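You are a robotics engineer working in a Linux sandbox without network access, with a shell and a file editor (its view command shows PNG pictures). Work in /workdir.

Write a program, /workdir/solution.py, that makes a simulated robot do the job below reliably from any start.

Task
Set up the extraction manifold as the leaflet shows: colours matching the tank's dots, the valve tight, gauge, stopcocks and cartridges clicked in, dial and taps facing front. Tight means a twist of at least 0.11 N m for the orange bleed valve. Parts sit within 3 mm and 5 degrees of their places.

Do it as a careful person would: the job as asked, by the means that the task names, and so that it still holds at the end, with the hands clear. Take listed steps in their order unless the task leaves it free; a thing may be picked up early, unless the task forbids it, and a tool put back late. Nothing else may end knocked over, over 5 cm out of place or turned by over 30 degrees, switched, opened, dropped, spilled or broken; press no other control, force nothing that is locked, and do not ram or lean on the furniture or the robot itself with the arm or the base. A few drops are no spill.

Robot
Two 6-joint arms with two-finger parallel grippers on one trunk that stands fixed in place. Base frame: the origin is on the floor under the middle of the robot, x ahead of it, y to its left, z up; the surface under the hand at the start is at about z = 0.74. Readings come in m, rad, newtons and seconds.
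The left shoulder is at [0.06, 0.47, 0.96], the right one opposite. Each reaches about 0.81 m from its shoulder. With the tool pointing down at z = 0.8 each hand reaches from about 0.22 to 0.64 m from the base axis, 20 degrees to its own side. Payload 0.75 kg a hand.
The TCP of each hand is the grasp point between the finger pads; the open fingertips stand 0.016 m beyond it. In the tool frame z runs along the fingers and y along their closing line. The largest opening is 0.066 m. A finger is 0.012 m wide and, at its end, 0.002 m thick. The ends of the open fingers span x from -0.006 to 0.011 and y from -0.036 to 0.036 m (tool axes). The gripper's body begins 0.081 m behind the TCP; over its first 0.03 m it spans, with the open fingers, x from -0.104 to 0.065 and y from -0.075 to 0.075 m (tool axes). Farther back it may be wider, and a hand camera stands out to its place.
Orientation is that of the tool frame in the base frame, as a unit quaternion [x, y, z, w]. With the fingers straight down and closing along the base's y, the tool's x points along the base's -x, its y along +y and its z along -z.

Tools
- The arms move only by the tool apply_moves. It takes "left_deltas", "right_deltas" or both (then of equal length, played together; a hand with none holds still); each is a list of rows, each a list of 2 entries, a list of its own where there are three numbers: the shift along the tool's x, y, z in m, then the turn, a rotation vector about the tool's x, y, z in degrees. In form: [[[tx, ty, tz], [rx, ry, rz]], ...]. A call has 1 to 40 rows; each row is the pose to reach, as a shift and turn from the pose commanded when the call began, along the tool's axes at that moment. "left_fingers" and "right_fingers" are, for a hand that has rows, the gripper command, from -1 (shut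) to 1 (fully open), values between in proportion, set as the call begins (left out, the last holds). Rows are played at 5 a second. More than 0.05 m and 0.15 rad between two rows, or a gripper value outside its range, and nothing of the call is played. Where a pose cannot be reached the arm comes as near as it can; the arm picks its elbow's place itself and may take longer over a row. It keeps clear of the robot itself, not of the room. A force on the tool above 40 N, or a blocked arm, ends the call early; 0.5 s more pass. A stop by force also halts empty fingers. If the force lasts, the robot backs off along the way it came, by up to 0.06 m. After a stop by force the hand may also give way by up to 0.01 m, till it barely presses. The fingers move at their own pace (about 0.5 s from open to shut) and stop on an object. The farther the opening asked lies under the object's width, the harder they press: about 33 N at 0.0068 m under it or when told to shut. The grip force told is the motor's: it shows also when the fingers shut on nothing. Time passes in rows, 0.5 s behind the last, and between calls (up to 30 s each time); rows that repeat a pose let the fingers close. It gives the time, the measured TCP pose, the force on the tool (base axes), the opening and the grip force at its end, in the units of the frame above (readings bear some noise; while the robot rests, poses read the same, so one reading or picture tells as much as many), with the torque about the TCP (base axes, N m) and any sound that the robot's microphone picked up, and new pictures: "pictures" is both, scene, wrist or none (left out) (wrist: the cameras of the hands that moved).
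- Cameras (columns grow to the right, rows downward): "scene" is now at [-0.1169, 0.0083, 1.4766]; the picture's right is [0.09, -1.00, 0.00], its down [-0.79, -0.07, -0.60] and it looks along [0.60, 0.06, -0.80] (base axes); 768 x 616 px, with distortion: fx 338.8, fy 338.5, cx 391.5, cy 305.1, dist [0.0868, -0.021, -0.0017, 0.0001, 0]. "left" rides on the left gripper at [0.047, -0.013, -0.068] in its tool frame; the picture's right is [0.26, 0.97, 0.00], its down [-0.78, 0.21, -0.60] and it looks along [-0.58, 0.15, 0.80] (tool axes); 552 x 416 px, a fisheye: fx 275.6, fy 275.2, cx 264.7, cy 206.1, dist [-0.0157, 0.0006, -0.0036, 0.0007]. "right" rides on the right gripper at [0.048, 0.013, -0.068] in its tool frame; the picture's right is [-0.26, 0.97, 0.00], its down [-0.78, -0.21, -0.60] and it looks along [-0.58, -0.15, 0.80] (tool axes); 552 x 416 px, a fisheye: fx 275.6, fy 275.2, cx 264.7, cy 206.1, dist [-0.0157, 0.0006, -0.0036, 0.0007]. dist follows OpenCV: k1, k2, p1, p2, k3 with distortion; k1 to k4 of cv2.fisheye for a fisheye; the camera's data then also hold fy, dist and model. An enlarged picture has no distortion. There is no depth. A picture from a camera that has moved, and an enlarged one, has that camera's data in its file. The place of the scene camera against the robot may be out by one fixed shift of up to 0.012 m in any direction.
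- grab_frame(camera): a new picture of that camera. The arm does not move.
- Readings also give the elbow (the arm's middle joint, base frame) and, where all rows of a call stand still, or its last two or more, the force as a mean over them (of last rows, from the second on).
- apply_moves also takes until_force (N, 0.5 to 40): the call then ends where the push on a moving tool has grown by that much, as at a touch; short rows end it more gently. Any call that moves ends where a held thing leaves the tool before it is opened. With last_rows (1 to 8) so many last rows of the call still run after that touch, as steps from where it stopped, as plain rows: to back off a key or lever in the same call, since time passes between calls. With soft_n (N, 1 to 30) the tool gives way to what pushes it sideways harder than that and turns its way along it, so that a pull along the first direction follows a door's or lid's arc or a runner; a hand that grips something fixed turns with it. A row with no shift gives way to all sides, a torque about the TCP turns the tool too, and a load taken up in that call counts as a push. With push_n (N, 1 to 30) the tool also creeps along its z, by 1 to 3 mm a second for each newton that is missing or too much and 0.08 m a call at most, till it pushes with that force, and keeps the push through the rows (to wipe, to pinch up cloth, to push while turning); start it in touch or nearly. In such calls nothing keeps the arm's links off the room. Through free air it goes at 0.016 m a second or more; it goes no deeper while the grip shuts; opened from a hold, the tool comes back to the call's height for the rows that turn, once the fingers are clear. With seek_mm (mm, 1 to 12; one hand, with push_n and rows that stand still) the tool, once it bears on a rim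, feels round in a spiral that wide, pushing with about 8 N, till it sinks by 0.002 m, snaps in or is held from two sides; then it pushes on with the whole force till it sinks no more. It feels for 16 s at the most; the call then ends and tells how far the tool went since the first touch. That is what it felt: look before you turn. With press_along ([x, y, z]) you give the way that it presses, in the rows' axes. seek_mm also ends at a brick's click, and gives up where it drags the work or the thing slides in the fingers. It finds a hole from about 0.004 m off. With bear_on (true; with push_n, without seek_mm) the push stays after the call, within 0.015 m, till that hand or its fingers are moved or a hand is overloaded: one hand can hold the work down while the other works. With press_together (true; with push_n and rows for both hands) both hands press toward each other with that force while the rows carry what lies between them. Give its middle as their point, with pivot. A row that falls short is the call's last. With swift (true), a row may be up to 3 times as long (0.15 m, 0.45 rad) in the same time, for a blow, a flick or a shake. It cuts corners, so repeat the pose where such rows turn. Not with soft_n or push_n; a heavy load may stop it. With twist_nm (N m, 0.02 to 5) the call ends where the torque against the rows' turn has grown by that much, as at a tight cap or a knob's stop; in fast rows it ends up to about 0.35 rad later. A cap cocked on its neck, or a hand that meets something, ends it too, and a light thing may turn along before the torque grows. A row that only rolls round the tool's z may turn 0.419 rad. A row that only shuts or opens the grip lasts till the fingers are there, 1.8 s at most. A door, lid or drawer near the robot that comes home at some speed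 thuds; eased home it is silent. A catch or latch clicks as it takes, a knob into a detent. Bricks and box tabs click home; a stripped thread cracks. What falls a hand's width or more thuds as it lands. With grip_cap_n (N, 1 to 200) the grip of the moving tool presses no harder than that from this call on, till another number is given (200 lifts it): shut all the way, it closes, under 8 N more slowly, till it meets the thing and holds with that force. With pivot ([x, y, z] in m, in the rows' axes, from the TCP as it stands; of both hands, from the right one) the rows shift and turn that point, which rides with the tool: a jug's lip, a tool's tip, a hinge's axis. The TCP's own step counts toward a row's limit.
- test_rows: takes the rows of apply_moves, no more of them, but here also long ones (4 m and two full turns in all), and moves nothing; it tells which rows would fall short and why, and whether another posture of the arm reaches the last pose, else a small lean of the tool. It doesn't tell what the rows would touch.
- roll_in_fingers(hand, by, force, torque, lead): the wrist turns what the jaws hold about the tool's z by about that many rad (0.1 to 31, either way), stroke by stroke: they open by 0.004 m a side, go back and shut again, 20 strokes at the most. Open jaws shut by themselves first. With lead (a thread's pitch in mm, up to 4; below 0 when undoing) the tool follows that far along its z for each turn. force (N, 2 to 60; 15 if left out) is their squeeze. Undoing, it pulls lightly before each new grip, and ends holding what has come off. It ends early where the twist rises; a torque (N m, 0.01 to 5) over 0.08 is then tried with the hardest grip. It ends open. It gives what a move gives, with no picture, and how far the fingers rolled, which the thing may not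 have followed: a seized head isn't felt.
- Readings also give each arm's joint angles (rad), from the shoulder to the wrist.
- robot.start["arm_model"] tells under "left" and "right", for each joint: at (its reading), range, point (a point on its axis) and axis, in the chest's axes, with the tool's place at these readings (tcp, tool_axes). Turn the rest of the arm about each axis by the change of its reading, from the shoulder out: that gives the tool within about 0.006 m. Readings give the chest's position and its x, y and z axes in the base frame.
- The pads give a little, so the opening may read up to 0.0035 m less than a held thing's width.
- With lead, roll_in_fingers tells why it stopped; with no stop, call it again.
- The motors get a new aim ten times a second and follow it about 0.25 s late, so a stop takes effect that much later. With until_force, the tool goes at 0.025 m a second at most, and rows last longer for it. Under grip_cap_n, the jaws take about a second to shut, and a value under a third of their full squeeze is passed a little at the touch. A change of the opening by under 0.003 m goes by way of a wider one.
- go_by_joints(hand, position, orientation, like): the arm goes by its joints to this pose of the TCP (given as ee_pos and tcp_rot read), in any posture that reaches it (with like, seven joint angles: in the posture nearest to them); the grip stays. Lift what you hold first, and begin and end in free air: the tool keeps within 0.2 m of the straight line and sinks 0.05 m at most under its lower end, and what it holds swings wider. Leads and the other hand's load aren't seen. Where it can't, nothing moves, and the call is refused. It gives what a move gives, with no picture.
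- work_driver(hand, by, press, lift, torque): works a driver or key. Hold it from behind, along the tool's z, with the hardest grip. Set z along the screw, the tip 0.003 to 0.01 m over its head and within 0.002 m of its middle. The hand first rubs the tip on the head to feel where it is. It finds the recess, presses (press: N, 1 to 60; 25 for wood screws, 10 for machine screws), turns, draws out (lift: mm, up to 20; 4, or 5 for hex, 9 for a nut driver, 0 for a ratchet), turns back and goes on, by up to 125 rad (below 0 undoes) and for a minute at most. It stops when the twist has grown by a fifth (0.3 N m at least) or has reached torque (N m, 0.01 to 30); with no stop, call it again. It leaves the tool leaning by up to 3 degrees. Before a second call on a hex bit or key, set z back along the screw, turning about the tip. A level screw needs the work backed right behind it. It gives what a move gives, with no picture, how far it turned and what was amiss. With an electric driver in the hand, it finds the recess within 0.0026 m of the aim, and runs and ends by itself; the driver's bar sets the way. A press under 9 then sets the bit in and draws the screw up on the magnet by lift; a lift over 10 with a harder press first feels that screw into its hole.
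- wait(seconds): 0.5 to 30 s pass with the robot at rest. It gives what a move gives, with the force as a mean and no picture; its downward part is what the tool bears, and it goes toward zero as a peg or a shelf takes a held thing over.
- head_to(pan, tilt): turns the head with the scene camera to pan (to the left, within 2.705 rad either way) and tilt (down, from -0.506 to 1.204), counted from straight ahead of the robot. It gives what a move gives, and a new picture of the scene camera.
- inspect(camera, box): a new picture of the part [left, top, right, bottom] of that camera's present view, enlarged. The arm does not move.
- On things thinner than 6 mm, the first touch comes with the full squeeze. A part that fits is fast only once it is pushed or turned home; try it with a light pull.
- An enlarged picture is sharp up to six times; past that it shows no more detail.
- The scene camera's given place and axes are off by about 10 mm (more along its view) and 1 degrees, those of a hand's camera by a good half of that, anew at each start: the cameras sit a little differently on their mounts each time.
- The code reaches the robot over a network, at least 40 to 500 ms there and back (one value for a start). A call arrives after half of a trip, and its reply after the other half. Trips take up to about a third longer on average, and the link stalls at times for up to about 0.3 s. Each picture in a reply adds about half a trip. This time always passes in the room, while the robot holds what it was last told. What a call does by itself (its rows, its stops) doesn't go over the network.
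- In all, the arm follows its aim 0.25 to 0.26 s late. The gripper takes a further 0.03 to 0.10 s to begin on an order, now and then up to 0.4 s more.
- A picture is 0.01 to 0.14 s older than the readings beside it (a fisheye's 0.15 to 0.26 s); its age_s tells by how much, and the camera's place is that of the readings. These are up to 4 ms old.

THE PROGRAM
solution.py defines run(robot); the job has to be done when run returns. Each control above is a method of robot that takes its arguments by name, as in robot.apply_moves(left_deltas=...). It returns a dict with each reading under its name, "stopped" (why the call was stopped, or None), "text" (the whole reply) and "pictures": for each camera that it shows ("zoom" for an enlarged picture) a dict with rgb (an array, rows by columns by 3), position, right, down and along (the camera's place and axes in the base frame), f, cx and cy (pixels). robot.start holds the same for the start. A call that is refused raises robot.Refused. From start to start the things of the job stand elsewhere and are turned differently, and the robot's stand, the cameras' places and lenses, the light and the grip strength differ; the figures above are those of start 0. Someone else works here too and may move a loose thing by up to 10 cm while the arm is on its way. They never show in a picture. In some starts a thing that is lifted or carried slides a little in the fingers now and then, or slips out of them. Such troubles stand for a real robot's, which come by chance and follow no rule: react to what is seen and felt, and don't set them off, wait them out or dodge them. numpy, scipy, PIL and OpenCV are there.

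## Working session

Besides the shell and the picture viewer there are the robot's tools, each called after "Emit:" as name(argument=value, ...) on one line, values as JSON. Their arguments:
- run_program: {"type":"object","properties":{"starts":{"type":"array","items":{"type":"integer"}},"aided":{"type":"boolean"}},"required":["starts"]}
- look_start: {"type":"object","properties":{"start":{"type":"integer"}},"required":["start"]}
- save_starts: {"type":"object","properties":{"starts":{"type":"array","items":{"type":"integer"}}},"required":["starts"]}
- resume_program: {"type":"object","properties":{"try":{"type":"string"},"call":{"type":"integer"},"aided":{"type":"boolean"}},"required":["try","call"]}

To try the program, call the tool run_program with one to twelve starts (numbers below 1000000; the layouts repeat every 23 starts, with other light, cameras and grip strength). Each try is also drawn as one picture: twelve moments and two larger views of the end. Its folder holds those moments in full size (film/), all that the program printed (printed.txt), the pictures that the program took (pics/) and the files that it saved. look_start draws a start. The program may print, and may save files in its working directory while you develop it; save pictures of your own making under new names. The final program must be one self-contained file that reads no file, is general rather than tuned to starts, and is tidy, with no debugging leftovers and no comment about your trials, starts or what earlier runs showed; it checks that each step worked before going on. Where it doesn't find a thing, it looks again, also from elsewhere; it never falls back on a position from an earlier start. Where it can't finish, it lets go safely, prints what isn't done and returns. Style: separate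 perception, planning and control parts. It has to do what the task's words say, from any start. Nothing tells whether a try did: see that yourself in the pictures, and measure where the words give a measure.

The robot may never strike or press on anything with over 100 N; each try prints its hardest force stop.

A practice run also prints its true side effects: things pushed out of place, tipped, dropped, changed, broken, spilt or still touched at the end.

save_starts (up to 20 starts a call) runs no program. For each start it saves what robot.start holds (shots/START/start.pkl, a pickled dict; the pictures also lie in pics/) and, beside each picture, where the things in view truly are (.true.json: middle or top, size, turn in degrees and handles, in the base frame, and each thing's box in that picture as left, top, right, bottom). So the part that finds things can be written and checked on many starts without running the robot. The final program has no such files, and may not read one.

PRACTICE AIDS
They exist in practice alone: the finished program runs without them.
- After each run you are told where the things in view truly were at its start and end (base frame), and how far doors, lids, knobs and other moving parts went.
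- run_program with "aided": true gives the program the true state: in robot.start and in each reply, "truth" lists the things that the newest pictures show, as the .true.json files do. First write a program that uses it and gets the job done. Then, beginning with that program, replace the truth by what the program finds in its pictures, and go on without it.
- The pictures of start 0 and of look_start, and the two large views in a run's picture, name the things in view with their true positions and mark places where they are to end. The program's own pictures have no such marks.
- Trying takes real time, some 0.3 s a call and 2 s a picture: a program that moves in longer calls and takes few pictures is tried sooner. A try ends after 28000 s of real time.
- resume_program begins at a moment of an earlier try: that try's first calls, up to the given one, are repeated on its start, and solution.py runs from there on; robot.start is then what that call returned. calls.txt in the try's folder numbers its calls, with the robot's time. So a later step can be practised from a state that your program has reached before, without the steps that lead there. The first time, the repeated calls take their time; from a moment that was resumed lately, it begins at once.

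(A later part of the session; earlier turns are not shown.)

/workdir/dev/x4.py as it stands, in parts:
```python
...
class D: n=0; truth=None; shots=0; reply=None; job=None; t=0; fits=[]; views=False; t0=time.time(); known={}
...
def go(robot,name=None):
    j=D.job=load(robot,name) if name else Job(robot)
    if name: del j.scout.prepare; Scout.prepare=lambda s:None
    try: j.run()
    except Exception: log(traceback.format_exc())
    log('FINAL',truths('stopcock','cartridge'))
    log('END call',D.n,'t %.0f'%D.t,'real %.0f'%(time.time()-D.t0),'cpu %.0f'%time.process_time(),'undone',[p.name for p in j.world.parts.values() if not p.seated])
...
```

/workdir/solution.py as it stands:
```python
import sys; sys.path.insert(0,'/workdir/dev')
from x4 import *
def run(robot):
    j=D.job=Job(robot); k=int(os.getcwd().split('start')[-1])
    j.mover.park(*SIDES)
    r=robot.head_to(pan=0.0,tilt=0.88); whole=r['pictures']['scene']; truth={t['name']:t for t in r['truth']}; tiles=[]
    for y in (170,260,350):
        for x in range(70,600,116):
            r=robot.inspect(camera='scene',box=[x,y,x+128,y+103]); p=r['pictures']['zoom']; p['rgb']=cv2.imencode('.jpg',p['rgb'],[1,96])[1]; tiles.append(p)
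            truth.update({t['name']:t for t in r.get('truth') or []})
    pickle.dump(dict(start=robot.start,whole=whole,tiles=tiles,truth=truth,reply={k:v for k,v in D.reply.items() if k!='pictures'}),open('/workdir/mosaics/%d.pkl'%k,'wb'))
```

```bash
cd /workdir; cat dev/src/h_hand.py dev/src/e1_arm.py dev/src/e2_eyes.py; cat dev/lib.py; head -30 dev/src/a_geom.py
```

```text
# ======================================================================================
# Control
# ======================================================================================


class Mishap(Exception):
    """A step did not work."""


class Link:
    """Passes calls to the robot, and each reply to a listener. Its shots are the pictures that are still up to date."""

    def __init__(self, robot):
        self.robot, self.listener, self.moved, self.shots = robot, None, False, []

    def call(self, name, **arguments):
        try:
            reply = getattr(self.robot, name)(**arguments)
        except self.robot.Refused as refusal:
            raise Mishap(f'the robot refused: {refusal}') from None
        self.listener(reply)
        self.moved = name not in ('wait', 'inspect')
        self.shots = self.shots if name == 'inspect' else []
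        return reply

    def picture(self, camera, box):
        """A picture is older than the readings, so the robot rests before it is taken."""
        if self.moved:
            self.call('wait', seconds=0.5)
        picture = self.call('inspect', camera=camera, box=box)['pictures']['zoom']
        self.shots.append((camera, max(box[2] - box[0], box[3] - box[1]), picture))
        return picture


class Hand:
    """Moves one arm.

    A joint follows its command only once that leads it by enough to overcome weight and friction. The lead is learnt,
    and a pose is met exactly by a last stroke in which every joint turns.
    """

    ROW_SHIFT, ROW_TURN = 0.04, 0.13
    LEAST = np.array([6, 8, 9, 11, 12, 10]) * 1e-3
    SCATTER = spread(0.25, 0.13)
    UNSURE = np.diag(np.tile([1.0, 3.5, 2.5, 1.5, 2.0, 1.0], 2) * 1e-3) ** 2

    def __init__(self, link, arm):
        self.link, self.arm, self.side, self.chain = link, arm, arm.side, arm.chain
        self.command, self.exact = arm.angles.copy(), False
        self.learnt, self.doubt = np.zeros(12), self.UNSURE.copy()
        self.habit = np.ones(6)

    def lead(self, q, way):
        """By how much the commands must lead joints that arrive at these angles turning this way (-1, 0 or 1 each)."""
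        points, _, tool = self.chain.links(q)
        lever = math.hypot(*(0.3 * points[2] + 0.5 * points[3] + 0.2 * tool[:3, 3] - points[1])[:2])
        weight = 1e-3 * np.array([0, -3 - 45 * lever, -7, 0, -1, 0]) + self.learnt[:6]
        friction = 1e-3 * np.array([2.6, 3 + 40 * lever, 8, 3.5, 4, 3]) + self.learnt[6:]
        return weight + way * friction

    def way_to(self, q):
        return np.sign(q - self.arm.angles) * (np.abs(q - self.arm.angles) > self.LEAST / 4)

    def stroke(self, q, free=True):
        """A short move to these joint readings. The lead is learnt from it if it is through free air."""
        before, way = self.arm.angles, self.way_to(q)
        command = q + self.lead(q, way)
        T = self.chain.forward(command)
        reply = self.link.call('go_by_joints', hand=self.side, position=T[:3, 3].tolist(),
                               orientation=Rotation.from_matrix(T[:3, :3]).as_quat().tolist(),
                               like=np.insert(command, 2, 0.0).tolist())
        self.command, self.exact = command, True
        self.heed(reply)
        self.link.call('wait', seconds=0.5)
        turned = way * (self.arm.angles - before) > self.LEAST / 2
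        if free and turned.any() and np.abs(q - self.arm.angles).max() < 0.04:
            slope = np.hstack([np.eye(6), np.diag(way)])[turned]
            back = np.linalg.inv(self.chain.jacobian(q))[turned]
            noise = back @ self.SCATTER @ back.T
            gain = self.doubt @ slope.T @ np.linalg.inv(slope @ self.doubt @ slope.T + noise)
            self.learnt += gain @ (q - self.arm.angles)[turned]
            self.doubt += 0.002 * self.UNSURE - gain @ slope @ self.doubt

    def run_up(self, goal, start):
        """The start, moved so that every joint turns well on the way to the goal, but the tool strays as little as can be."""
        need = goal - start
        ways = np.array(list(itertools.product(*[[np.sign(n)] if abs(n) > least else [-1, 1] for n, least in zip(need, self.LEAST)])))
        turns = ways * np.maximum(ways * need, 1.5 * self.LEAST)
        stray = np.linalg.norm((turns - need) @ self.chain.jacobian(goal)[:3].T, axis=1)
        best = np.argmin(stray + 0.7 * MM * (ways != self.habit).sum(1))
        self.habit = ways[best]
        return goal - turns[best]

    def angles_for(self, T):
        q = self.arm.angles_for(T)
        if np.min(self.chain.room(q)) < 0.005:
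            raise Mishap('it is out of reach')
        return q

    def arrive(self, T, back):
        """Bring the tool exactly to a pose nearby, by a run-up that begins so far back."""
        goal = self.angles_for(T)
        self.stroke(self.run_up(goal, self.angles_for(shifted(T, back))))
        self.stroke(goal)

    def play(self, commands, **options):
        """One call through these joint commands."""
        origin = self.chain.forward(self.command)
        steps = [step_between(origin, self.chain.forward(q)) for q in commands]
        rows = [[step[:3].tolist(), (step[3:] / DEG).tolist()] for step in steps]
        reply = self.link.call('apply_moves', **{f'{self.side}_deltas': rows}, **options)
        self.command = commands[-1].copy()
        self.heed(reply, 'push_n' in options)
        return reply

    def heed(self, reply, pressing=False):
        """After a stop the robot holds where it is. Only a pressing hand is meant to be stopped."""
        if reply['stopped'] or pressing:
            self.command, self.exact = self.arm.angles.copy(), False
            if not pressing:
                raise Mishap(reply['stopped'])

    def rows_through(self, aims, pace=1.0):
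        """Joint commands, one for each row, that go through the aims."""
        commands = [self.command]
        for aim in aims:
            count = 1
            while True:
                rows = np.linspace(commands[-1], aim, count + 1)
                poses = [self.chain.forward(row) for row in rows]
                size = max(max(norm(s[:3]) / self.ROW_SHIFT, norm(s[3:]) / self.ROW_TURN)
                           for s in map(step_between, poses, poses[1:])) / pace
                if size <= 1:
                    break
                count = max(count + 1, math.ceil(count * size))
            commands += list(rows[1:])
        return commands[1:]

    def follow(self, path, pace=1.0, rest=0, **options):
        """Take the joint readings through the path."""
        if not self.exact:
            self.stroke(self.arm.angles)
        aims, q = [], self.arm.angles
        for goal in path:
            way = np.sign(goal - q) * (np.abs(goal - q) > self.LEAST / 4)
            if not aims and np.abs(q + self.lead(q, way) - self.command).max() > 0.015:
                aims.append(q + self.lead(q, 0.7 * way))
            aims.append(goal + self.lead(goal, way))
            q = goal
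        travel = min(1.0, norm(q - self.arm.angles) / 1.5)
        self.doubt = (1 - travel) * self.doubt + travel * self.UNSURE / 2
        commands = self.rows_through(aims, pace)
        commands += commands[-1:] * rest
        for k in range(0, len(commands), 30):
            reply = self.play(commands[k:k + 30], **options)
        return reply

    def line(self, T, spacing=12 * MM):
        """Joint angles along the straight way from the tool's pose to this one."""
        here = self.arm.tool.world
        step = step_between(here, T)
        count = max(1, math.ceil(max(norm(step[:3]) / spacing, norm(step[3:]) / 0.1)))
        return self.angles_for(np.array([nudged(here, step * k / count) for k in range(1, count + 1)]))

    def shift(self, way, **options):
        """Move the tool in a straight line, as far of the way as it reaches."""
        for share in (1, 0.7, 0.4, 0.2):
            T = shifted(self.arm.tool.world, share * way)
            if self.chain.room(self.arm.angles_for(T)) > 0.01:
                return self.follow(self.line(T), **options)
        return None

    def press(self, force, **options):
        """Let the robot creep straight down until it presses with the force."""
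        along = -self.arm.tool.world[2, :3]
        return self.play([self.command] * 3, push_n=force, press_along=along.tolist(), **options)

    def fingers(self, opening):
        return {f'{self.side}_fingers': float(np.clip(2 * opening / WIDEST - 1, -1, 1))}

    def grip(self, opening, **options):
        """Move the fingers, with the arm at ease so that it neither pushes nor springs."""
        command = self.arm.angles + self.lead(self.arm.angles, 0) if self.exact else self.command
        return self.play([command] * 3, **self.fingers(opening), **options)


# ======================================================================================
# Perception: what is where
# ======================================================================================

SIDES = {'left': 1, 'right': -1}


def camera_pose(picture):
    axes = np.column_stack([picture['right'], picture['down'], picture['along']])
    return pose(picture['position'], Rotation.from_matrix(axes).as_matrix())


def tool_pose(reply, side):
    return pose(reply[f'{side}_ee_pos'], Rotation.from_quat(reply[f'{side}_tcp_rot']).as_matrix())


class Arm:
    """Where an arm truly is: its readings, their offsets, and a slack that changes as it moves."""

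    SLACK = spread(0.8, 0.22)
    JITTER = spread(0.1, 0.04)

    def __init__(self, side, start, belief):
        self.side, self.belief = side, belief
        self.chain = Chain(start['arm_model'][side], np.array(start['chest position']))
        self.base = Frame()
        self.joints = Joints(self.chain, self.base)
        self.tool = Frame(parent=self.joints, shape=palm_shape(SIDES[side]))
        self.camera = Frame(inv(tool_pose(start, side)) @ camera_pose(start['pictures'][side]), self.tool)
        self.fingers = [Frame(parent=self.tool, shape=finger_shape(k)) for k in (-1, 1)]
        self.limbs = [Frame(parent=self.base, shape=limb_shape(300)) for _ in range(2)]
        self.body = self.fingers + [self.tool] + self.limbs
        belief.doubt(self.base, spread(3, 0.1))
        belief.doubt(self.joints, np.diag(np.array([1.0, 1.0, 1.3, 2.2, 2.2, 2.2]) * DEG) ** 2)
        belief.doubt(self.tool, self.SLACK)
        belief.doubt(self.camera, spread((3.5, 3.5, 6), 0.6))
        self.width = WIDEST
        self.read(start)

    @property
    def angles(self):
        return self.joints.angles

    def read(self, reply):
        q = np.array(reply[f'{self.side}_joint angles'])[Chain.USED]
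        reading = tool_pose(reply, self.side)
        for _ in range(2):
            T = self.chain.forward(q)
            weights = np.r_[[1 / (0.1 * MM)] * 3, [1 / (0.04 * DEG)] * 3]
            miss = np.r_[reading[:3, 3] - T[:3, 3], rotvec(reading[:3, :3] @ T[:3, :3].T)] * weights
            J = self.chain.jacobian(q) * weights[:, None]
            q = q + np.linalg.solve(J.T @ J + np.eye(6) / (0.1 * DEG) ** 2, J.T @ miss)
        travel = norm((q - self.angles) * [1, 1, 1, 0.5, 0.7, 0.3])
        if travel > 3e-4:
            keep = math.exp(-travel / 0.8)
            self.tool.state = nudged(np.eye(4), keep * step_between(np.eye(4), self.tool.state))
            self.belief.doubt(self.tool, (1 - keep ** 2) * self.SLACK + self.JITTER, keep)
        self.joints.angles, self.width = q, reply[f'{self.side}_gripper_width']
        for k, finger in zip((-1, 1), self.fingers):
            finger.state = pose((0, k * self.width / 2, 0))
        points = self.chain.links(q + self.joints.state)[0]
        for limb, a, b in zip(self.limbs, points[1:], points[2:]):
            limb.state = pose(a, frame_along(b - a))

    def angles_for(self, T):
        """The joint readings at which the tool truly has this pose (or each of a stack of poses)."""
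        return self.chain.inverse(inv(self.base.world) @ T @ inv(self.tool.local)) - self.joints.state

    def pose_at(self, q):
        return self.base.world @ self.chain.forward(q + self.joints.state) @ self.tool.local


class Eyes:
    """Takes enlarged pictures of places."""

    def __init__(self, link, cameras):
        self.link, self.cameras = link, cameras
        self.lenses = dict(link.robot.start['pictures'])
        self.balances = {name: np.ones(3) for name in cameras}

    def pixels(self, name, points):
        """Where points lie in a camera's whole picture."""
        lens, p = self.lenses[name], apply(inv(self.cameras[name].world), points)
        off = np.maximum(np.hypot(p[:, 0], p[:, 1]), 1e-9)
        angle, k = np.arctan2(off, p[:, 2]), lens['dist']
        if lens['model'] == 'fisheye':
            out = angle * (1 + k[0] * angle ** 2 + k[1] * angle ** 4)
        else:
            out = np.tan(np.minimum(angle, 1.05))
            out = out * (1 + k[0] * out ** 2 + k[1] * out ** 4)
        return [lens['cx'], lens['cy']] + lens['f'] * p[:, :2] * (out / off)[:, None]

    def zoom(self, name, points, margin=8 * MM):
        """A view that holds the points, or None where they are not in the camera's picture."""
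        camera, lens = self.cameras[name], self.lenses[name]
        size = np.array(lens['rgb'].shape[1::-1])
        pixels = self.pixels(name, points)
        pad = lens['f'] * margin / np.linalg.norm(points - camera.world[:3, 3], axis=1).min()
        low, high = np.maximum(pixels.min(0) - pad, 0), np.minimum(pixels.max(0) + pad, size)
        if (high - low < 4).any():
            return None
        half = np.maximum((high - low) / 2, size.min() / 12)
        for picture in (picture for taker, width, picture in self.link.shots if taker == name and width < 2.3 * half.max()):
            view = View(picture, camera, self.balances[name])
            if view.holds(view.project(points), pad * view.f / lens['f']).all():
                return view.crop(points, margin)
        middle = np.clip((low + high) / 2, half, size - half)
        box = [int(v) for v in np.r_[middle - half, middle + half]]
        return View(self.link.picture(name, box), camera, self.balances[name]).crop(points, margin)
import glob,os,sys,pickle,time,json
_src=''.join(open(f).read() for f in sorted(glob.glob('/workdir/dev/src/*.py')))
_fn='/tmp/_lib_%d.py'%(__import__('zlib').crc32(_src.encode())); os.path.exists(_fn) or open(_fn,'w').write(_src)
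exec(compile(_src,_fn,'exec'))
sys.path.insert(0,'/workdir/dev')
from mont import mont
np.set_printoptions(suppress=True,linewidth=170,precision=4)
def campose(p): return pose(p['position'],Rotation.from_matrix(np.array([p['right'],p['down'],p['along']]).T).as_matrix())
def rpose(r,s): return pose(r[s+'_ee_pos'],Rotation.from_quat(r[s+'_tcp_rot']).as_matrix())
def d6(v): return np.r_[v[:3]/MM,v[3:]/DEG].round(2)
def draw(view,targets,things,fit=None,s=1,spacing=5):
    im=np.ascontiguousarray((view.image[:,:,::-1]*255).clip(0,255).astype(np.uint8))
    if s!=1: im=cv2.resize(im,None,fx=s,fy=s,interpolation=cv2.INTER_CUBIC)
    e=None
    if fit is not None:
        for x in fit.edges:
            if x.view is view: e=x
    if e is None: e=Edges(view,targets,things,spacing); ok=np.ones(len(e),bool)
    else: ok=e.matched
    px=e.pixels
    if len(e): 
        for k,t in enumerate(e.targets):
            m=e.owner==k; px[m]=view.project(apply(t.world,e.own[m]))
    for p,o in zip(px,ok):
        cv2.circle(im,tuple((((p+0.5)*s-0.5)*16).round().astype(int)),18,(255,0,255) if o else (255,255,0),-1,cv2.LINE_AA,4)
    return im
"""Sets up the extraction manifold as its leaflet shows.

The parts of this file: geometry, shapes, perception, planning, control, and the job itself.
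Lengths are in metres and angles in radians; a pose is a 4 x 4 matrix.
"""
import dataclasses
import itertools
import math

import cv2
import numpy as np
from scipy.spatial.transform import Rotation

cv2.setNumThreads(1)

# ======================================================================================
# Geometry
# ======================================================================================

MM = 1e-3
DEG = math.pi / 180
EX, EY, EZ = np.eye(3)


def unit(v):
    v = np.asarray(v, float)
    return v / np.maximum(np.linalg.norm(v, axis=-1, keepdims=True), 1e-12)


def norm(v):
```

```bash
cd /workdir; cat dev/src/g_plan.py
```

```text
# ======================================================================================
# Planning
# ======================================================================================


class Obstacles:
    """Things as they stand at one moment."""

    NEAR = 20 * MM

    def __init__(self, things):
        self.things = []
        for thing in things:
            corners = apply(thing.world, thing.shape.hull)
            self.things.append((thing.shape, inv(thing.world), corners.min(0) - self.NEAR, corners.max(0) + self.NEAR))

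    def gaps(self, points):
        """How far each point is from the nearest thing, counted up to NEAR."""
        flat = points.reshape(-1, 3)
        gaps, least, most = np.full(len(flat), self.NEAR), flat.min(0), flat.max(0)
        for shape, back, low, high in self.things:
            if (least < high).all() and (most > low).all():
                near = np.flatnonzero(((flat > low) & (flat < high)).all(1))
                if len(near):
                    gaps[near] = np.minimum(gaps[near], shape.distance(apply(back, flat[near])))
        return gaps.reshape(points.shape[:-1])


class Probes:
    """Points all over a hand, and how much room each should have."""

    def __init__(self, arm):
        fingers = []
        for finger in arm.fingers:
            fine, coarse = finger.shape.skin(4 * MM), finger.shape.skin(12 * MM)
            fingers.append(np.vstack([fine[fine[:, 2] > -22 * MM], coarse[coarse[:, 2] <= -22 * MM]]))
        palm = arm.tool.shape.skin(18 * MM)
        self.shut = np.vstack(fingers + [palm])
        self.sides = np.repeat([-1, 1, 0], [len(points) for points in fingers + [palm]])
        self.margins = np.minimum(0.5 * MM + 0.055 * (FINGERTIP[2] - self.shut[:, 2]), 9 * MM)
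        self.corners = np.vstack([self.shut[self.shut[:, 2] > 15 * MM][::4], arm.tool.shape.hull])

    def at(self, opening):
        return self.shut + np.outer(self.sides, EY * opening / 2)


@dataclasses.dataclass
class Access:
    """How wide the fingers open at a part, and where the hand comes from or goes to."""
    opening: float
    back: np.ndarray
    cost: float


@dataclasses.dataclass
class Spot:
    """Where a part may be put, at what cost: into a carrier or (None) on the table. It is let go its drop above."""
    place: np.ndarray
    cost: float
    carrier: Thing = None
    drop: float = 0.0
    final: bool = False


@dataclasses.dataclass
class Leg:
    """One hand takes a part to its seat, or sets it down on the way there. Last is the hand that is to seat it."""
    side: str
    grasp: np.ndarray
    width: float
    taking: Access
    spot: Spot
    last: str


class Planner:
    """Finds grasps, places to change the grasp or the hand, and ways there."""

    BACK, LIFT, GRAZE = 35 * MM, 40 * MM, 3.5 * MM
    ROOM = 0.05
    DETOUR, ASKEW = 2.5, 5.0

    def __init__(self, world):
        self.world = world
        self.probes = {side: Probes(arm) for side, arm in world.arms.items()}

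    def lowest(self, side, tools):
        """The height of the hand's lowest point at each tool pose."""
        return (tools[:, 2, :3] @ self.probes[side].corners.T).min(1) + tools[:, 2, 3]

    def effort(self, side, part, tools, rises):
        """The cost of each tool pose for an arm, by its posture there and above; infinite where it is out of reach.

        A stretched arm takes its own friction for a great force and stops, the sooner the more it carries.
        """
        arm = self.world.arms[side]
        above = tools.copy()
        above[:, 2, 3] += rises
        q, raised = arm.angles_for(tools), arm.angles_for(above)
        room = np.minimum(arm.chain.room(q), arm.chain.room(raised))
        stretch = ramp(np.minimum(q[:, 2], raised[:, 2]), *part.kind.elbow)
        lean = np.arccos(np.clip(-tools[:, 2, 2], -1, 1))
        cost = 0.7 * lean ** 2 + 1.5 * ramp(room, 0.35, 0) ** 2 + 4 * stretch ** 2 + 0.25 * q[:, 3] ** 2 + 0.04 * q[:, 5] ** 2
        return np.where((room > self.ROOM) & (stretch < 1) & (self.lowest(side, tools) > TABLE_TOP), cost, np.inf)

    def access(self, side, tool, width, obstacles, own, graze=0.0):
        """The best way for open fingers to come to a tool pose or leave it, or None. Own is the part between them.

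        At a high cost they may lack as much of their room as graze says.
        """
        arm, probes, best = self.world.arms[side], self.probes[side], None
        ways = [-tool[:3, 2], unit(EZ - tool[:3, 2]), EZ]
        shut = (obstacles.gaps(apply(tool, probes.at(width))) - probes.margins).min()
        for gap, narrow in ((7 * MM, 0), (4 * MM, 0.25), (2.5 * MM, 0.6)):
            if shut <= -graze or (best and best.cost <= narrow):
                break
            points = apply(tool, probes.at(width + 2 * gap))
            there = min(shut, (obstacles.gaps(points) - probes.margins).min())
            for k, way in enumerate(ways if there > -graze else []):
                if arm.chain.room(arm.angles_for(shifted(tool, way * self.BACK))) < self.ROOM:
                    continue
                swept = points + np.linspace(0.15, 1, 5)[:, None, None] * way * self.BACK
                spare = min(there, (obstacles.gaps(swept) - probes.margins).min())
                cost = narrow + 0.05 * k + float(ramp(spare, 4 * MM, 0)) ** 2 + 3 * max(-spare / MM, 0)
                if spare > -graze and (not best or cost < best.cost) and own.gaps(swept).min() > 1.5 * MM:
                    best = Access(width + 2 * gap, way * self.BACK, cost)
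                    if spare == there:
                        break
        return best

    def leaving(self, side, part, tool, place, width):
        """The best way for the hand to leave a part at a place, or None."""
        own = Obstacles([Frame(place, shape=part.shape)])
        return self.access(side, tool, width, Obstacles(self.world.things(part)), own, self.GRAZE)

    def gap(self, side, tool):
        """How near a hand would be to anything at a tool pose."""
        return Obstacles(self.world.things()).gaps(apply(tool, self.probes[side].at(self.world.arms[side].width))).min()

    def stations(self, part, attitudes, count=1):
        """Spots on the free table where the part can be set down."""
        world = self.world
        obstacles = Obstacles([t for t in world.things(part) if t is not world.table])
        spots = np.array([(x, y, TABLE_TOP) for x in np.arange(0.26, 0.52, 0.03) for y in np.arange(-0.2, 0.21, 0.04)])
        spots = spots[(world.inland(spots) > 55 * MM) & (spots[:, 0] < world.tank.world[0, 3] - 0.1)]
        found = []
        if part.bulky:
            if world.mat.found:
                spots = np.vstack([spots, world.mat.world[:3, 3]])
            skin = part.shape.skin(15 * MM)
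            skin = skin[skin[:, 2] < 20 * MM] + EZ * 9 * MM
            for yaw in Kind.HEADINGS * DEG:
                points = spots[:, None] + skin @ rot_z(yaw).T
                free = (obstacles.gaps(points).min(1) > 8 * MM) & (world.inland(points).min(1) > -10 * MM)
                found += [Spot(pose(spot, rot_z(yaw)), self.DETOUR) for spot in spots[free]]
            return found
        ring = np.array([(r * math.cos(a), r * math.sin(a), 5 * MM) for r in (0, 0.02, 0.045) for a in np.arange(8) * math.pi / 4])
        chosen = []
        for spot in sorted(spots, key=lambda p: math.hypot(p[0] - 0.38, p[1])):
            if len(chosen) < count and obstacles.gaps(spot + ring).min() > 15 * MM and all(norm(spot - p) > 0.07 for p in chosen):
                chosen.append(spot)
        for spot, attitude, yaw in itertools.product(chosen, attitudes, Kind.HEADINGS * DEG):
            R = rot_z(yaw) @ attitude
            place = spot - (R @ part.shape.middle) * [1, 1, 0] - EZ * (part.shape.hull @ R[2]).min()
            found.append(Spot(pose(place, R), self.DETOUR + (0.5 if R[2, 2] < 0.9 else part.kind.wobble)))
        return found

    def sockets(self, part):
        """A stopcock hardly stands on the table, but it can wait loosely in the free port of another colour."""
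        if part.kind.name != 'stopcock':
            return []
        obstacles, carrier = Obstacles(self.world.things(part)), self.world.carrier(part)[0]
        ports = [self.world.seat(other) for other in self.world.of_kind('stopcock') if other is not part]
        return [Spot(port @ pose(rotation=rot_z(yaw)), self.DETOUR, carrier)
                for port in ports if obstacles.gaps(apply(port, [EZ * 20 * MM])) > 10 * MM for yaw in Kind.HEADINGS * DEG]

    def leg(self, part):
        """The first leg of the cheapest way of the part to its seat, or None. At a cost, a dial or a tap may get there askew."""
        kind, seat, carrier = part.kind, self.world.seat(part), self.world.carrier(part)[0]
        seats = [Spot(seat @ pose(rotation=rot_z(yaw)), 0, carrier, drop, True) for drop in kind.drops for yaw in kind.yaws]
        askew = [Spot(seat @ pose(rotation=rot_z(yaw)), self.ASKEW + abs(wrap(yaw)), carrier, 0, True)
                 for yaw in Kind.HEADINGS[1:] * DEG if len(kind.mistakes)]
        best, rests = self._search(part, seats), [R for R in kind.rests if R[2, 2] > -0.9]
        for attitudes, count, fair in ((rests[:1], 1, self.DETOUR + 1.5), (rests, 1, 2 * self.DETOUR + 1.5), (rests, 3, np.inf)):
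            if best is None or best[0] > fair:
                best = self._search(part, seats + askew + self.sockets(part) + self.stations(part, attitudes, count)) or best

    def twist(self, part):
        """A leg that turns a part in its seat toward the front, as far as goes well with one grasp; or None."""
        world, found = self.world, []
        turn = -world.misfit(part)[3]
        for bite in np.unique(np.minimum(np.array([15, 30, 45, 65]) * DEG, abs(turn))):
            place = part.world @ pose(rotation=rot_z(np.sign(turn) * bite))
            cost, leg = self._search(part, [Spot(place, 0, world.carrier(part)[0], 0, True)]) or (0, None)
            if leg and np.ptp(world.arms[leg.side].angles_for(np.array([part.world, place]) @ leg.grasp), axis=0).max() < 1.4:
                found.append((cost - 4 * bite, leg))
        return min(found, key=lambda each: each[0], default=(0, None))[1]

    def _search(self, part, spots):
        """Spots and grasps form a graph. Room for the hand is only checked where the cheapest way needs it."""
        world, kind, sides, holder = self.world, part.kind, list(self.world.arms), self.world.holder(part)
        grasps, widths, prices = kind.grasps, kind.widths, kind.costs
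        if holder:
            grasps, widths, prices = np.r_[grasps, [inv(part.local)]], np.r_[widths, world.arms[holder].width + PAD_GIVE], np.r_[prices, 0]
        legs, spots = 1 if all(spot.final for spot in spots) else 4, [Spot(part.world, np.inf)] + spots
        places = np.array([shifted(spot.place, EZ * spot.drop) for spot in spots])
        goal, inside = np.array([(spot.final, spot.carrier is not None) for spot in spots]).T
        drops, toll = np.array([(spot.drop, spot.cost) for spot in spots]).T
        toll += drops / (10 * MM) + (drops / (20 * MM)) ** 2
        tools = (places[:, None] @ grasps).reshape(-1, 4, 4)
        keys = np.round(tools[:, :3].reshape(-1, 12) @ np.sqrt(np.arange(2, 14)), 7)
        _, first, index = np.unique(keys, return_index=True, return_inverse=True)
        rises = np.where(inside, kind.rise - drops, self.LIFT)[first // len(grasps)]
        tools = tools[first]
        costs = np.concatenate([self.effort(side, part, tools, rises) + self.dislike(part, side, tools) for side in sides])
        index = np.hstack([index.reshape(len(places), -1) + k * len(first) for k in range(len(sides))])
        blind = 3 * np.maximum(kind.lean_to_see - np.arctan2(-grasps[:, 2, 0], -grasps[:, 2, 2]), 0)
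        extra = np.tile(prices / 2 + np.outer(inside, blind), len(sides))
        obstacles, checked = Obstacles(world.things(part)), {}
        if holder:
            column = (sides.index(holder) + 1) * len(grasps) - 1
            extra[0], extra[0, column], costs[index[0, column]], checked[index[0, column]] = np.inf, 0, 0, None
        useful = np.isfinite(costs[index]).sum(0) > 1
        columns, index, extra = np.flatnonzero(useful), index[:, useful], extra[:, useful]
        while useful.any():
            table = costs[index] + extra
            left, steps = np.where(goal, 0, np.inf), []
            for _ in range(legs):
                onward = table + (left + toll)[:, None]
                steps.append(onward.argmin(0))
                total = table + onward.min(0)
                steps.append(total.argmin(1))
                left = np.where(goal, 0, total.min(1))
            if not np.isfinite(left[0]):
                return None
            way, place = [], 0
            while not goal[place]:
                column = steps.pop()[place]
                way += [(place, column), (steps[-1][column], column)]
                place = steps.pop()[column]
            new = [(place, column) for place, column in way if index[place, column] not in checked]
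            for place, column in new:
                side, g = divmod(columns[column], len(grasps))
                own = Obstacles([Frame(places[place], shape=part.shape)])
                graze = self.GRAZE * (place == 0 and part.world[2, 2] < 0.9)
                access = self.access(sides[side], places[place] @ grasps[g], widths[g], obstacles, own, graze)
                checked[index[place, column]] = access
                costs[index[place, column]] += access.cost if access else np.inf
            if not new:
                target, column = way[1]
                side, g = divmod(columns[column], len(grasps))
                last = sides[columns[way[-1][1]] // len(grasps)]
                return left[0], Leg(sides[side], grasps[g], widths[g], checked[index[0, column]], spots[target], last)
        return None

    @staticmethod
    def dislike(part, side, tools):
        """The cost of tool poses like those at which something went wrong with this part."""
        cost = np.zeros(len(tools))
        for T in (T for hand, T in part.shunned if hand == side):
            cost += 1.5 * np.exp(-(((tools - T) / [0.7, 0.7, 0.7, 0.02]) ** 2).sum((1, 2)))
        return cost

    def order(self, parts):
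        """Parts of one kind, those first whose seats are farthest for the hand that fills them.

        Yet sooner come the stopcocks that may need a free port on their way, and those that a jolt would topple.
        """
        def urgency(part):
            leg = part.found and self.leg(part)
            if not leg:
                return 0
            stretch = norm(self.world.seat(part)[:3, 3] - self.world.arms[leg.last].chain.shoulder)
            loose = part.world[2, 2] > 0.9 and not self.world.in_holder(part.world)
            return stretch + (part.kind.name == 'stopcock') * ((leg.spot.cost > 0) + 2 * loose)
        return sorted(parts, key=urgency, reverse=True) if len(parts) > 1 else parts

    def aside(self, part):
        """The tool pose that sets the held part down on the free table with the least effort and fall; or None."""
        side = self.world.holder(part)
        attitudes = [part.world[:3, :3]] + [leaning(0, lean) @ part.local[:3, :3] for lean in (-0.4, 0, 0.4, 0.8)]
        tools = np.array([spot.place @ inv(part.local) for spot in self.stations(part, attitudes, 3)]).reshape(-1, 4, 4)
        if not len(tools):
            return None
        falls = np.maximum(TABLE_TOP + 2 * MM - self.lowest(side, tools), 0)
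        tools[:, 2, 3] += falls
        costs = self.effort(side, part, tools, self.LIFT) + falls / (3 * MM)
        return tools[costs.argmin()] if np.isfinite(costs.min()) else None

    def swing(self, part, opening):
        """The best arc of tool poses, about the origin of a seated knob, for turning it clockwise; and the hand."""
        seat, obstacles, best = self.world.seat(part)[:3, 3], Obstacles(self.world.things(part)), (0, None, None)
        headings = np.arange(180, -180, -5) * DEG
        for (side, arm), lean in itertools.product(self.world.arms.items(), np.arange(0, 51, 10) * DEG):
            arc = np.array([pose(EZ * 25 * MM - R @ [1.5 * MM, 0, 11 * MM], R) for R in (leaning(h, lean) for h in headings)])
            tools, probes = pose(seat) @ arc, self.probes[side]
            q = arm.angles_for(tools)
            free = arm.chain.room(q) > 0.1
            for k in np.flatnonzero(free):
                free[k] = (obstacles.gaps(apply(tools[k], probes.at(opening))) - probes.margins).min() > 3 * MM
            first = 0
            for k in range(len(arc)):
                if not free[k] or not free[k - 1] or np.abs(q[k] - q[k - 1]).max() > 0.25:
                    first = k
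                first = max(first, k - 24)
                worth = (k - first) * (1 - 0.75 * lean) * (1 - 0.6 * ramp(q[first:k + 1, 2].min(), 0.9, 0.55))
                if worth > best[0]:
                    best = worth, side, arc[first:k + 1]
        return best[1:]

    def way(self, side, goal):
        """Joint angles that lead to the goal over all that is between: the arm is raised at both ends as needed."""
        arm, probes, load = self.world.arms[side], self.probes[side], self.world.load(side)
        other = next(a for a in self.world.arms.values() if a is not arm)
        obstacles = Obstacles(self.world.things(load) + other.body)
        points, margins = probes.at(arm.width)[::2], probes.margins[::2]
        if load:
            skin = apply(load.local, load.shape.skin((14 if load.bulky else 7) * MM))
            points, margins = np.vstack([points, skin]), np.r_[margins, np.full(len(skin), 2 * MM)]
        ends = [(obstacles.gaps(apply(arm.pose_at(q), points)) - margins).min() for q in (arm.angles, goal)]
        raised, best = np.array([0, -1, 0, 0, 0, 0]), None
        for up, down in sorted(itertools.product((0, 0.08, 0.17, 0.28, 0.42), repeat=2), key=sum):
            path = [arm.angles + up * raised] * (up > 0) + [goal + down * raised] * (down > 0) + [goal]
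            if (arm.chain.room(np.array(path)) < 0).any():
                continue
            poses = []
            for a, b in zip([arm.angles] + path, path):
                count = math.ceil(norm((b - a) * [0.6, 0.6, 0.4, 0.25, 0.25, 0.12]) / 0.015) + 1
                poses += [arm.pose_at(q) for q in np.linspace(a, b, count + 1)[1:]]
            poses = np.array(poses)
            spare = (obstacles.gaps(points @ poses[:, :3, :3].transpose(0, 2, 1) + poses[:, None, :3, 3]) - margins).min(1)
            wanted = np.full(len(poses), 9 * MM)
            for end, T in zip(ends, (arm.tool.world, poses[-1])):
                wanted = np.minimum(wanted, end - 2 * MM + 0.08 * np.linalg.norm(poses[:, :3, 3] - T[:3, 3], axis=1))
            short = (wanted - spare).max()
            if short <= 0:
                return path
            if best is None or short < best[0]:
                best = short, path, spare.min()
        return best[1] if best and best[2] > min(0, *ends) - 2 * MM else None
```

```bash
cd /workdir; cat > dev/build <<'E'
#!/bin/bash
# builds the single file; "dev/build stub" installs the logging stub instead
cd /workdir
if [ "$1" = stub ]; then printf "import sys; sys.path.insert(0,'/workdir/dev')\nfrom x4 import *\ndef run(robot):\n    D.views=True; go(robot)\n" > solution.py; exit; fi
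cat $(ls dev/src/*.py | LC_ALL=C sort) > ${1:-solution.py}
python3 -m py_compile ${1:-solution.py} && wc -l ${1:-solution.py}; awk 'length>130{n++} length>m{m=length} END{print n" lines over 130, longest "m}' ${1:-solution.py}
E
chmod +x dev/build; dev/build /tmp/final.py; python3 -m pyflakes /tmp/final.py 2>&1 | head; cat /tmp/fa.txt /tmp/fb.txt
```

```text
2639 /tmp/final.py
11 lines over 130, longest 139
python3.13: No module named pyflakes
```

```bash
cd /workdir; cat dev/t_plan.py; cat dev/tp; cat dev/fake.py; cat dev/t_yaw.py | head -30
```

```text
"""Offline: plan the whole job on the saved worlds, assuming each leg works."""
import sys; sys.path.insert(0,'/workdir/dev')
from fake import *
import fake
TANK={0:(.485,.06),1:(.535,-.09),3:(.485,-.09),6:(.485,.06)}
for arg in sys.argv[1:]:
    k,*xy=arg.split(','); k=int(k)
    w=pickle.load(open('/workdir/mosaics/world%d.pkl'%k,'rb')); kinds=make_kinds()
    for (kk,c),p in w.parts.items(): p.kind=kinds[kk]; p.shape=p.kind.shape(c)
    truth=json.load(open(glob.glob('/workdir/shots/%d/pics/*scene*.true.json'%k)[0])); truth=truth if isinstance(truth,list) else truth['things']
    off=np.mean([np.array(t['centre'])-part_of(w,t['name']).middle() for t in truth if 'collection' in t['name']],0)*[1,1,0]
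    if xy: off=np.r_[np.array(xy,float)-w.tank.world[:2,3],0]
    for t in [w.tank,w.tray,w.mat,*w.parts.values()]: t.state=shifted(t.state,off)
    pl=Planner(w); print('layout',k,w.tank.world[:2,3].round(3)); t0=time.process_time()
    for name in os.environ.get('ORDER',' '.join(Job.ORDER)).split():
        line=[]
        for p in pl.order(w.of_kind(name)):
            s=p.name.split()[0][0] if p.colour else ''
            for _ in range(5):
                l=pl.leg(p)
                if l is None: s+=' NONE'; break
                a=w.arms[l.side]; e=lambda T,r:min(a.angles_for(T)[2],a.angles_for(shifted(T,EZ*r))[2]); T=l.spot.place@l.grasp
                s+=' %s%.0f/%.1f/%.1f'%(l.side[0].upper(),angle_between(T[:3,2],-EZ)/DEG,e(p.world@l.grasp,.04),e(T,p.kind.rise if l.spot.final else .04))+('v%.0f'%(l.spot.drop/MM) if l.spot.drop else ''); s+='' if l.spot.final else 'S' if l.spot.carrier else 'T%.0f'%(angle_between(l.spot.place[:3,2],EZ)/DEG); p.state=l.spot.place
                if l.spot.final: s+='ASKEW%.0f'%(step_between(w.seat(p),l.spot.place)[5]/DEG) if l.spot.cost else ''; break
            p.state=w.seat(p); p.seated=True; line.append(s)
            if name=='valve':
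                side,arc=pl.swing(p,34*MM); line.append('swing %d lean %.0f elbow %.2f'%(len(arc),angle_between(arc[0][:3,2],-EZ)/DEG,w.arms[side].angles_for(pose(p.world[:3,3])@arc)[:,2].min()))
        print('  ',name[:5],' |'.join(line),flush=True)
    line=[]
    for p in w.of_kind('cartridge'): p.parent=w.carrier(p)[0]; p.state=w.carrier(p)[1]
    for p in w.of_kind('stopcock'):
        l=pl.twist(p)
        if l is None: line.append('NONE'); continue
        T=p.world@l.grasp; R=l.grasp[:3,:3]
        line.append('%s h%.0f %.0f@%.0f g%.1f c%.1f'%(l.side[0].upper(),apply(l.grasp,FINGERTIP-EZ*Kind.DEPTH)[2]/MM,math.atan2(-R[2,0],-R[2,2])/DEG,math.atan2(T[1,1],T[0,1])/DEG-90,(l.taking.opening-l.width)/2/MM,l.taking.cost))
    print('   repair',' |'.join(line))
    print('   %.0fs'%(time.process_time()-t0))
#!/bin/bash
cd /workdir; export OPENBLAS_NUM_THREADS=1
python dev/t_plan.py $1 > /tmp/a.txt 2>&1 & python dev/t_plan.py $2 > /tmp/b.txt 2>&1; wait; cat /tmp/a.txt /tmp/b.txt | tr -d '\n' | sed 's/layout/\nlayout/g; s/   / ; /g'
"""Offline scene camera from mosaics."""
exec(open('/workdir/dev/lib.py').read())
KS=[47,49,50,53,56,79,0,24,2,3,4,5,29,7,31,32,33,34]
class FakeRobot:
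    class Refused(Exception): pass
    def __init__(s,k):
        m=s.m=pickle.load(open('/workdir/mosaics/%d.pkl'%k,'rb')); s.start=m['start']; s.whole=m['whole']; s.truth=m['truth']; s.n=0
        w=s.whole; s.K=np.array([[w['f'],0,w['cx']-.5],[0,w['fy'],w['cy']-.5],[0,0,1]]); s.F=w['f']*6
        a,b=s.undist([[0,0],[768,616]]); lo=np.array([-1.05,-.62]); hi=np.array([1.05,.62]); s.c=-lo*s.F; size=((hi-lo)*s.F).astype(int)
        fn='/tmp/big%d.npy'%k
        if os.path.exists(fn): s.big=np.load(fn); return
        Kn=np.array([[s.F,0,s.c[0]],[0,s.F,s.c[1]],[0,0,1]])
        mx,my=cv2.initUndistortRectifyMap(s.K,w['dist'],None,Kn,tuple(size),cv2.CV_32FC1); big=cv2.remap(w['rgb'],mx,my,cv2.INTER_CUBIC)
        for t in m['tiles']:
            im=cv2.imdecode(t['rgb'],1); q=s.F/t['f']; A=np.array([[q,0,s.c[0]-q*(t['cx']-.5)],[0,q,s.c[1]-q*(t['cy']-.5)]])
            mask=np.zeros(im.shape[:2],np.uint8); mask[6:-6,6:-6]=1
            wi=cv2.warpAffine(im,A,tuple(size),flags=cv2.INTER_CUBIC); wm=cv2.warpAffine(mask,A,tuple(size),flags=cv2.INTER_NEAREST)>0; big[wm]=wi[wm]
        s.big=big; np.save(fn,big)
    def undist(s,px): return cv2.undistortPoints(np.array(px,float).reshape(-1,1,2)-.5,s.K,s.whole['dist']).reshape(-1,2)
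    def inspect(s,camera,box):
        s.n+=1; l,t,r,b=box; xm,ym=(l+r)/2,(t+b)/2
        p=s.undist([[l,ym],[r,ym],[xm,t],[xm,b]]); lo=np.array([p[0,0],p[2,1]]); hi=np.array([p[1,0],p[3,1]])
        f=min(768/(hi-lo)[0],616/(hi-lo)[1],s.F*1.02); size=((hi-lo)*f).round().astype(int); c=-lo*f
        q=f/s.F; src=s.big if q>.7 else cv2.GaussianBlur(s.big,(0,0),.35/q)
        im=cv2.warpAffine(src,np.array([[q,0,c[0]-.5-q*s.c[0]],[0,q,c[1]-.5-q*s.c[1]]]),tuple(size),flags=cv2.INTER_LINEAR)
        return dict(text='',pictures=dict(zoom=dict({k:s.whole[k] for k in ('position','right','down','along')},rgb=im,f=f,cx=c[0],cy=c[1])))
def part_of(w,name):
    ws=name.split(); col={v:k for k,v in COLOURS.items()}.get(ws[0]); return w.parts.get((ws[-1],col))
def fake_world(k):
    r=FakeRobot(k); link=Link(r); w=World(link)
    for a in w.arms.values():
        a.joints.angles=a.chain.inverse(pose([0.27,0.42*SIDES[a.side],1.03],leaning(0,0.15))); T=a.chain.forward(a.angles)
        a.read({a.side+'_joint angles':np.insert(a.angles,2,0),a.side+'_ee_pos':T[:3,3],a.side+'_tcp_rot':Rotation.from_matrix(T[:3,:3]).as_quat(),a.side+'_gripper_width':.066})
    w.put(w.camera,camera_pose(r.whole),spread((9,9,18),0.7))
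    w.eyes.balances['scene'] = w.eyes.zoom('scene', Finder.FIELD).balance([w.table]); Finder(w).chart_table()
    return r,w
exec(open('/workdir/dev/lib.py').read())
kinds=make_kinds()
def shape_of(name):
    ws=name.split(); col={v:k for k,v in COLOURS.items()}.get(ws[0])
    if ws[-1] in kinds: return Part(kinds[ws[-1]],col)
    s={'tank':tank_shape,'tray':tray_shape,'mat':mat_shape,'table':lambda:slab_shape((-550,550),(-900,900),(-40,0),TABLE)}.get(name)
    return Thing(name,s()) if s else None
cache={}
def load(f):
    d=pickle.load(open(f,'rb')); things={}
    for n,T in d['things'].items():
        if n not in cache: cache[n]=shape_of(n)
        if cache[n]: cache[n].state=T; things[n]=cache[n]
    body=[Frame(T,shape=s) for h,Ts in d['body'].items() for T,s in zip(Ts,bodies[h])]
    v=View(dict(rgb=d['image'],f=d['f'],cx=d['centre'][0]+.5,cy=d['centre'][1]+.5),Frame(d['cam']))
    return d,v,things,body
bodies={h:[finger_shape(-1),finger_shape(1),palm_shape(s),limb_shape(300),limb_shape(300)] for h,s in SIDES.items()}
if __name__=='__main__':
  out=[]
  for f in sorted(glob.glob('/workdir/runs/%s/view*.pkl'%sys.argv[1])):
    d=pickle.load(open(f,'rb')); n=d['targets'][0]
    if not n or n.split()[-1] not in ('gauge','stopcock'): continue
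    d,v,things,body=load(f); p=things.get(n)
    if p is None: continue
    t=[t for t in d['truth'] or [] if t['name'].split()[-1]==n.split()[-1] and (n=='gauge' or t['name'].split()[0]==n.split()[0])]
    if not t: continue
    t=t[0]; t0=time.process_time()
    cell=max(p.shape.reach/25*v.f/norm(p.middle()-d['cam'][:3,3]),1.5)
    ch=Chart(v,[x for x in things.values() if x is not p]+body,cell)
    r=np.array([ch.rate(p,p.world@pose(rotation=rot_z(y*DEG)))[:2] for y in Kind.HEADINGS])
```

```bash
cd /workdir; grep -h "^END" runs/043_*/log.txt runs/04[12]_*/log.txt | cut -c1-150; cat /tmp/fa.txt /tmp/fb.txt; free -m; df -h /workdir /tmp | cat
```

```text
END call 934 t 1276 real 1720 cpu 182 undone []
END call 1374 t 1874 real 2413 cpu 242 undone []
END call 1251 t 2078 real 2623 cpu 226 undone []
END call 1087 t 1572 real 2148 cpu 218 undone []
END call 1082 t 1428 real 1981 cpu 218 undone ['yellow stopcock', 'green stopcock', 'blue stopcock', 'red cartridge', 'yellow cartridge', 'green cartr
END call 1190 t 1485 real 1994 cpu 181 undone []
END call 310 t 371 real 583 cpu 70 undone ['valve', 'gauge', 'rack', 'red tube', 'yellow tube', 'green tube', 'blue tube', 'red stopcock', 'yellow sto
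END call 730 t 942 real 1549 cpu 274 undone ['valve', 'gauge', 'rack', 'red tube', 'yellow tube', 'green tube', 'blue tube', 'green stopcock', 'red ca
END call 2048 t 3155 real 4650 cpu 878 undone ['valve', 'gauge', 'rack', 'red tube', 'yellow tube', 'green tube', 'blue tube', 'yellow stopcock']
               total        used        free      shared  buff/cache   available
Mem:            3987         670        2780          13         783        3316
Swap:              0           0           0
Filesystem      Size  Used Avail Use% Mounted on
/dev/vda        252G   11G   71G  14% /
/dev/vda        252G   11G   71G  14% /
```

```bash
sleep 420; ps aux --sort=-rss | head -4 | cut -c1-160; cat /tmp/fa.txt /tmp/fb.txt
```

```text
USER       PID %CPU %MEM    VSZ   RSS TTY      STAT START   TIME COMMAND
== 47 91s pics 18 bias [11. -5. -1.] tank 0.97 tray 0.73 mat 0.63 min sup 0.76 gauge [470. 463. 470.]
== 49 83s pics 23 bias [27.  9. -1.] tank 0.98 tray 0.64 mat 0.92 min sup 0.77 gauge [751. 782.   0.   0. 782.]
== 50 71s pics 24 bias [ 18. -27.  -1.] tank 0.91 tray 0.78 mat 0.82 min sup 0.69 gauge [982.   0. 982.]
   red stopcock err [ 7. -1.  0.] tilt 1/0 dyaw 179 0.91 [  0.   0. 273. 273.]
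== 53 76s pics 19 bias [ 26. -14.  -1.] tank 0.98 tray 0.79 mat 0.90 min sup 0.64 gauge [620.   0.   0.   0. 620.]
== 56 80s pics 23 bias [-25. -24.  -0.] tank 0.96 tray 0.79 mat 0.80 min sup 0.81 gauge [  0.   0.   0. 744. 744.]
== 3 96s pics 20 bias [28. 10. -1.] tank 0.98 tray 0.77 mat 0.79 min sup 0.86 gauge [600.   0.   0.   0. 600.]
== 4 66s pics 20 bias [36.  3. -1.] tank 0.88 tray 0.78 mat 0.82 min sup 0.71 gauge [902.   0. 902.]
   rack err [48.  9. -3.] tilt 8/7 dyaw -1 0.99 [23929.     0.     0.     0. 23940.]
== 5 63s pics 16 bias [ 48. -12.  -1.] tank 0.89 tray 0.64 mat 0.57 min sup 0.74 gauge [  0.   0. 480. 480.]
   rack err [53. -6. -5.] tilt 1/0 dyaw -1 0.89 [18452.     0. 18452.]
   lid err [53. -9. -2.] tilt 1/0 dyaw -0 0.98 [31302.     0.     0. 31302.]
== 29 76s pics 20 bias [ 20. -13.  -1.] tank 0.96 tray 0.79 mat 0.83 min sup 0.78 gauge [547.   0.   0.   0. 547.]
== 7 64s pics 22 bias [17.  4. -1.] tank 0.99 tray 0.81 mat 0.93 min sup 0.63 gauge [  0. 600.   0. 600.]
```

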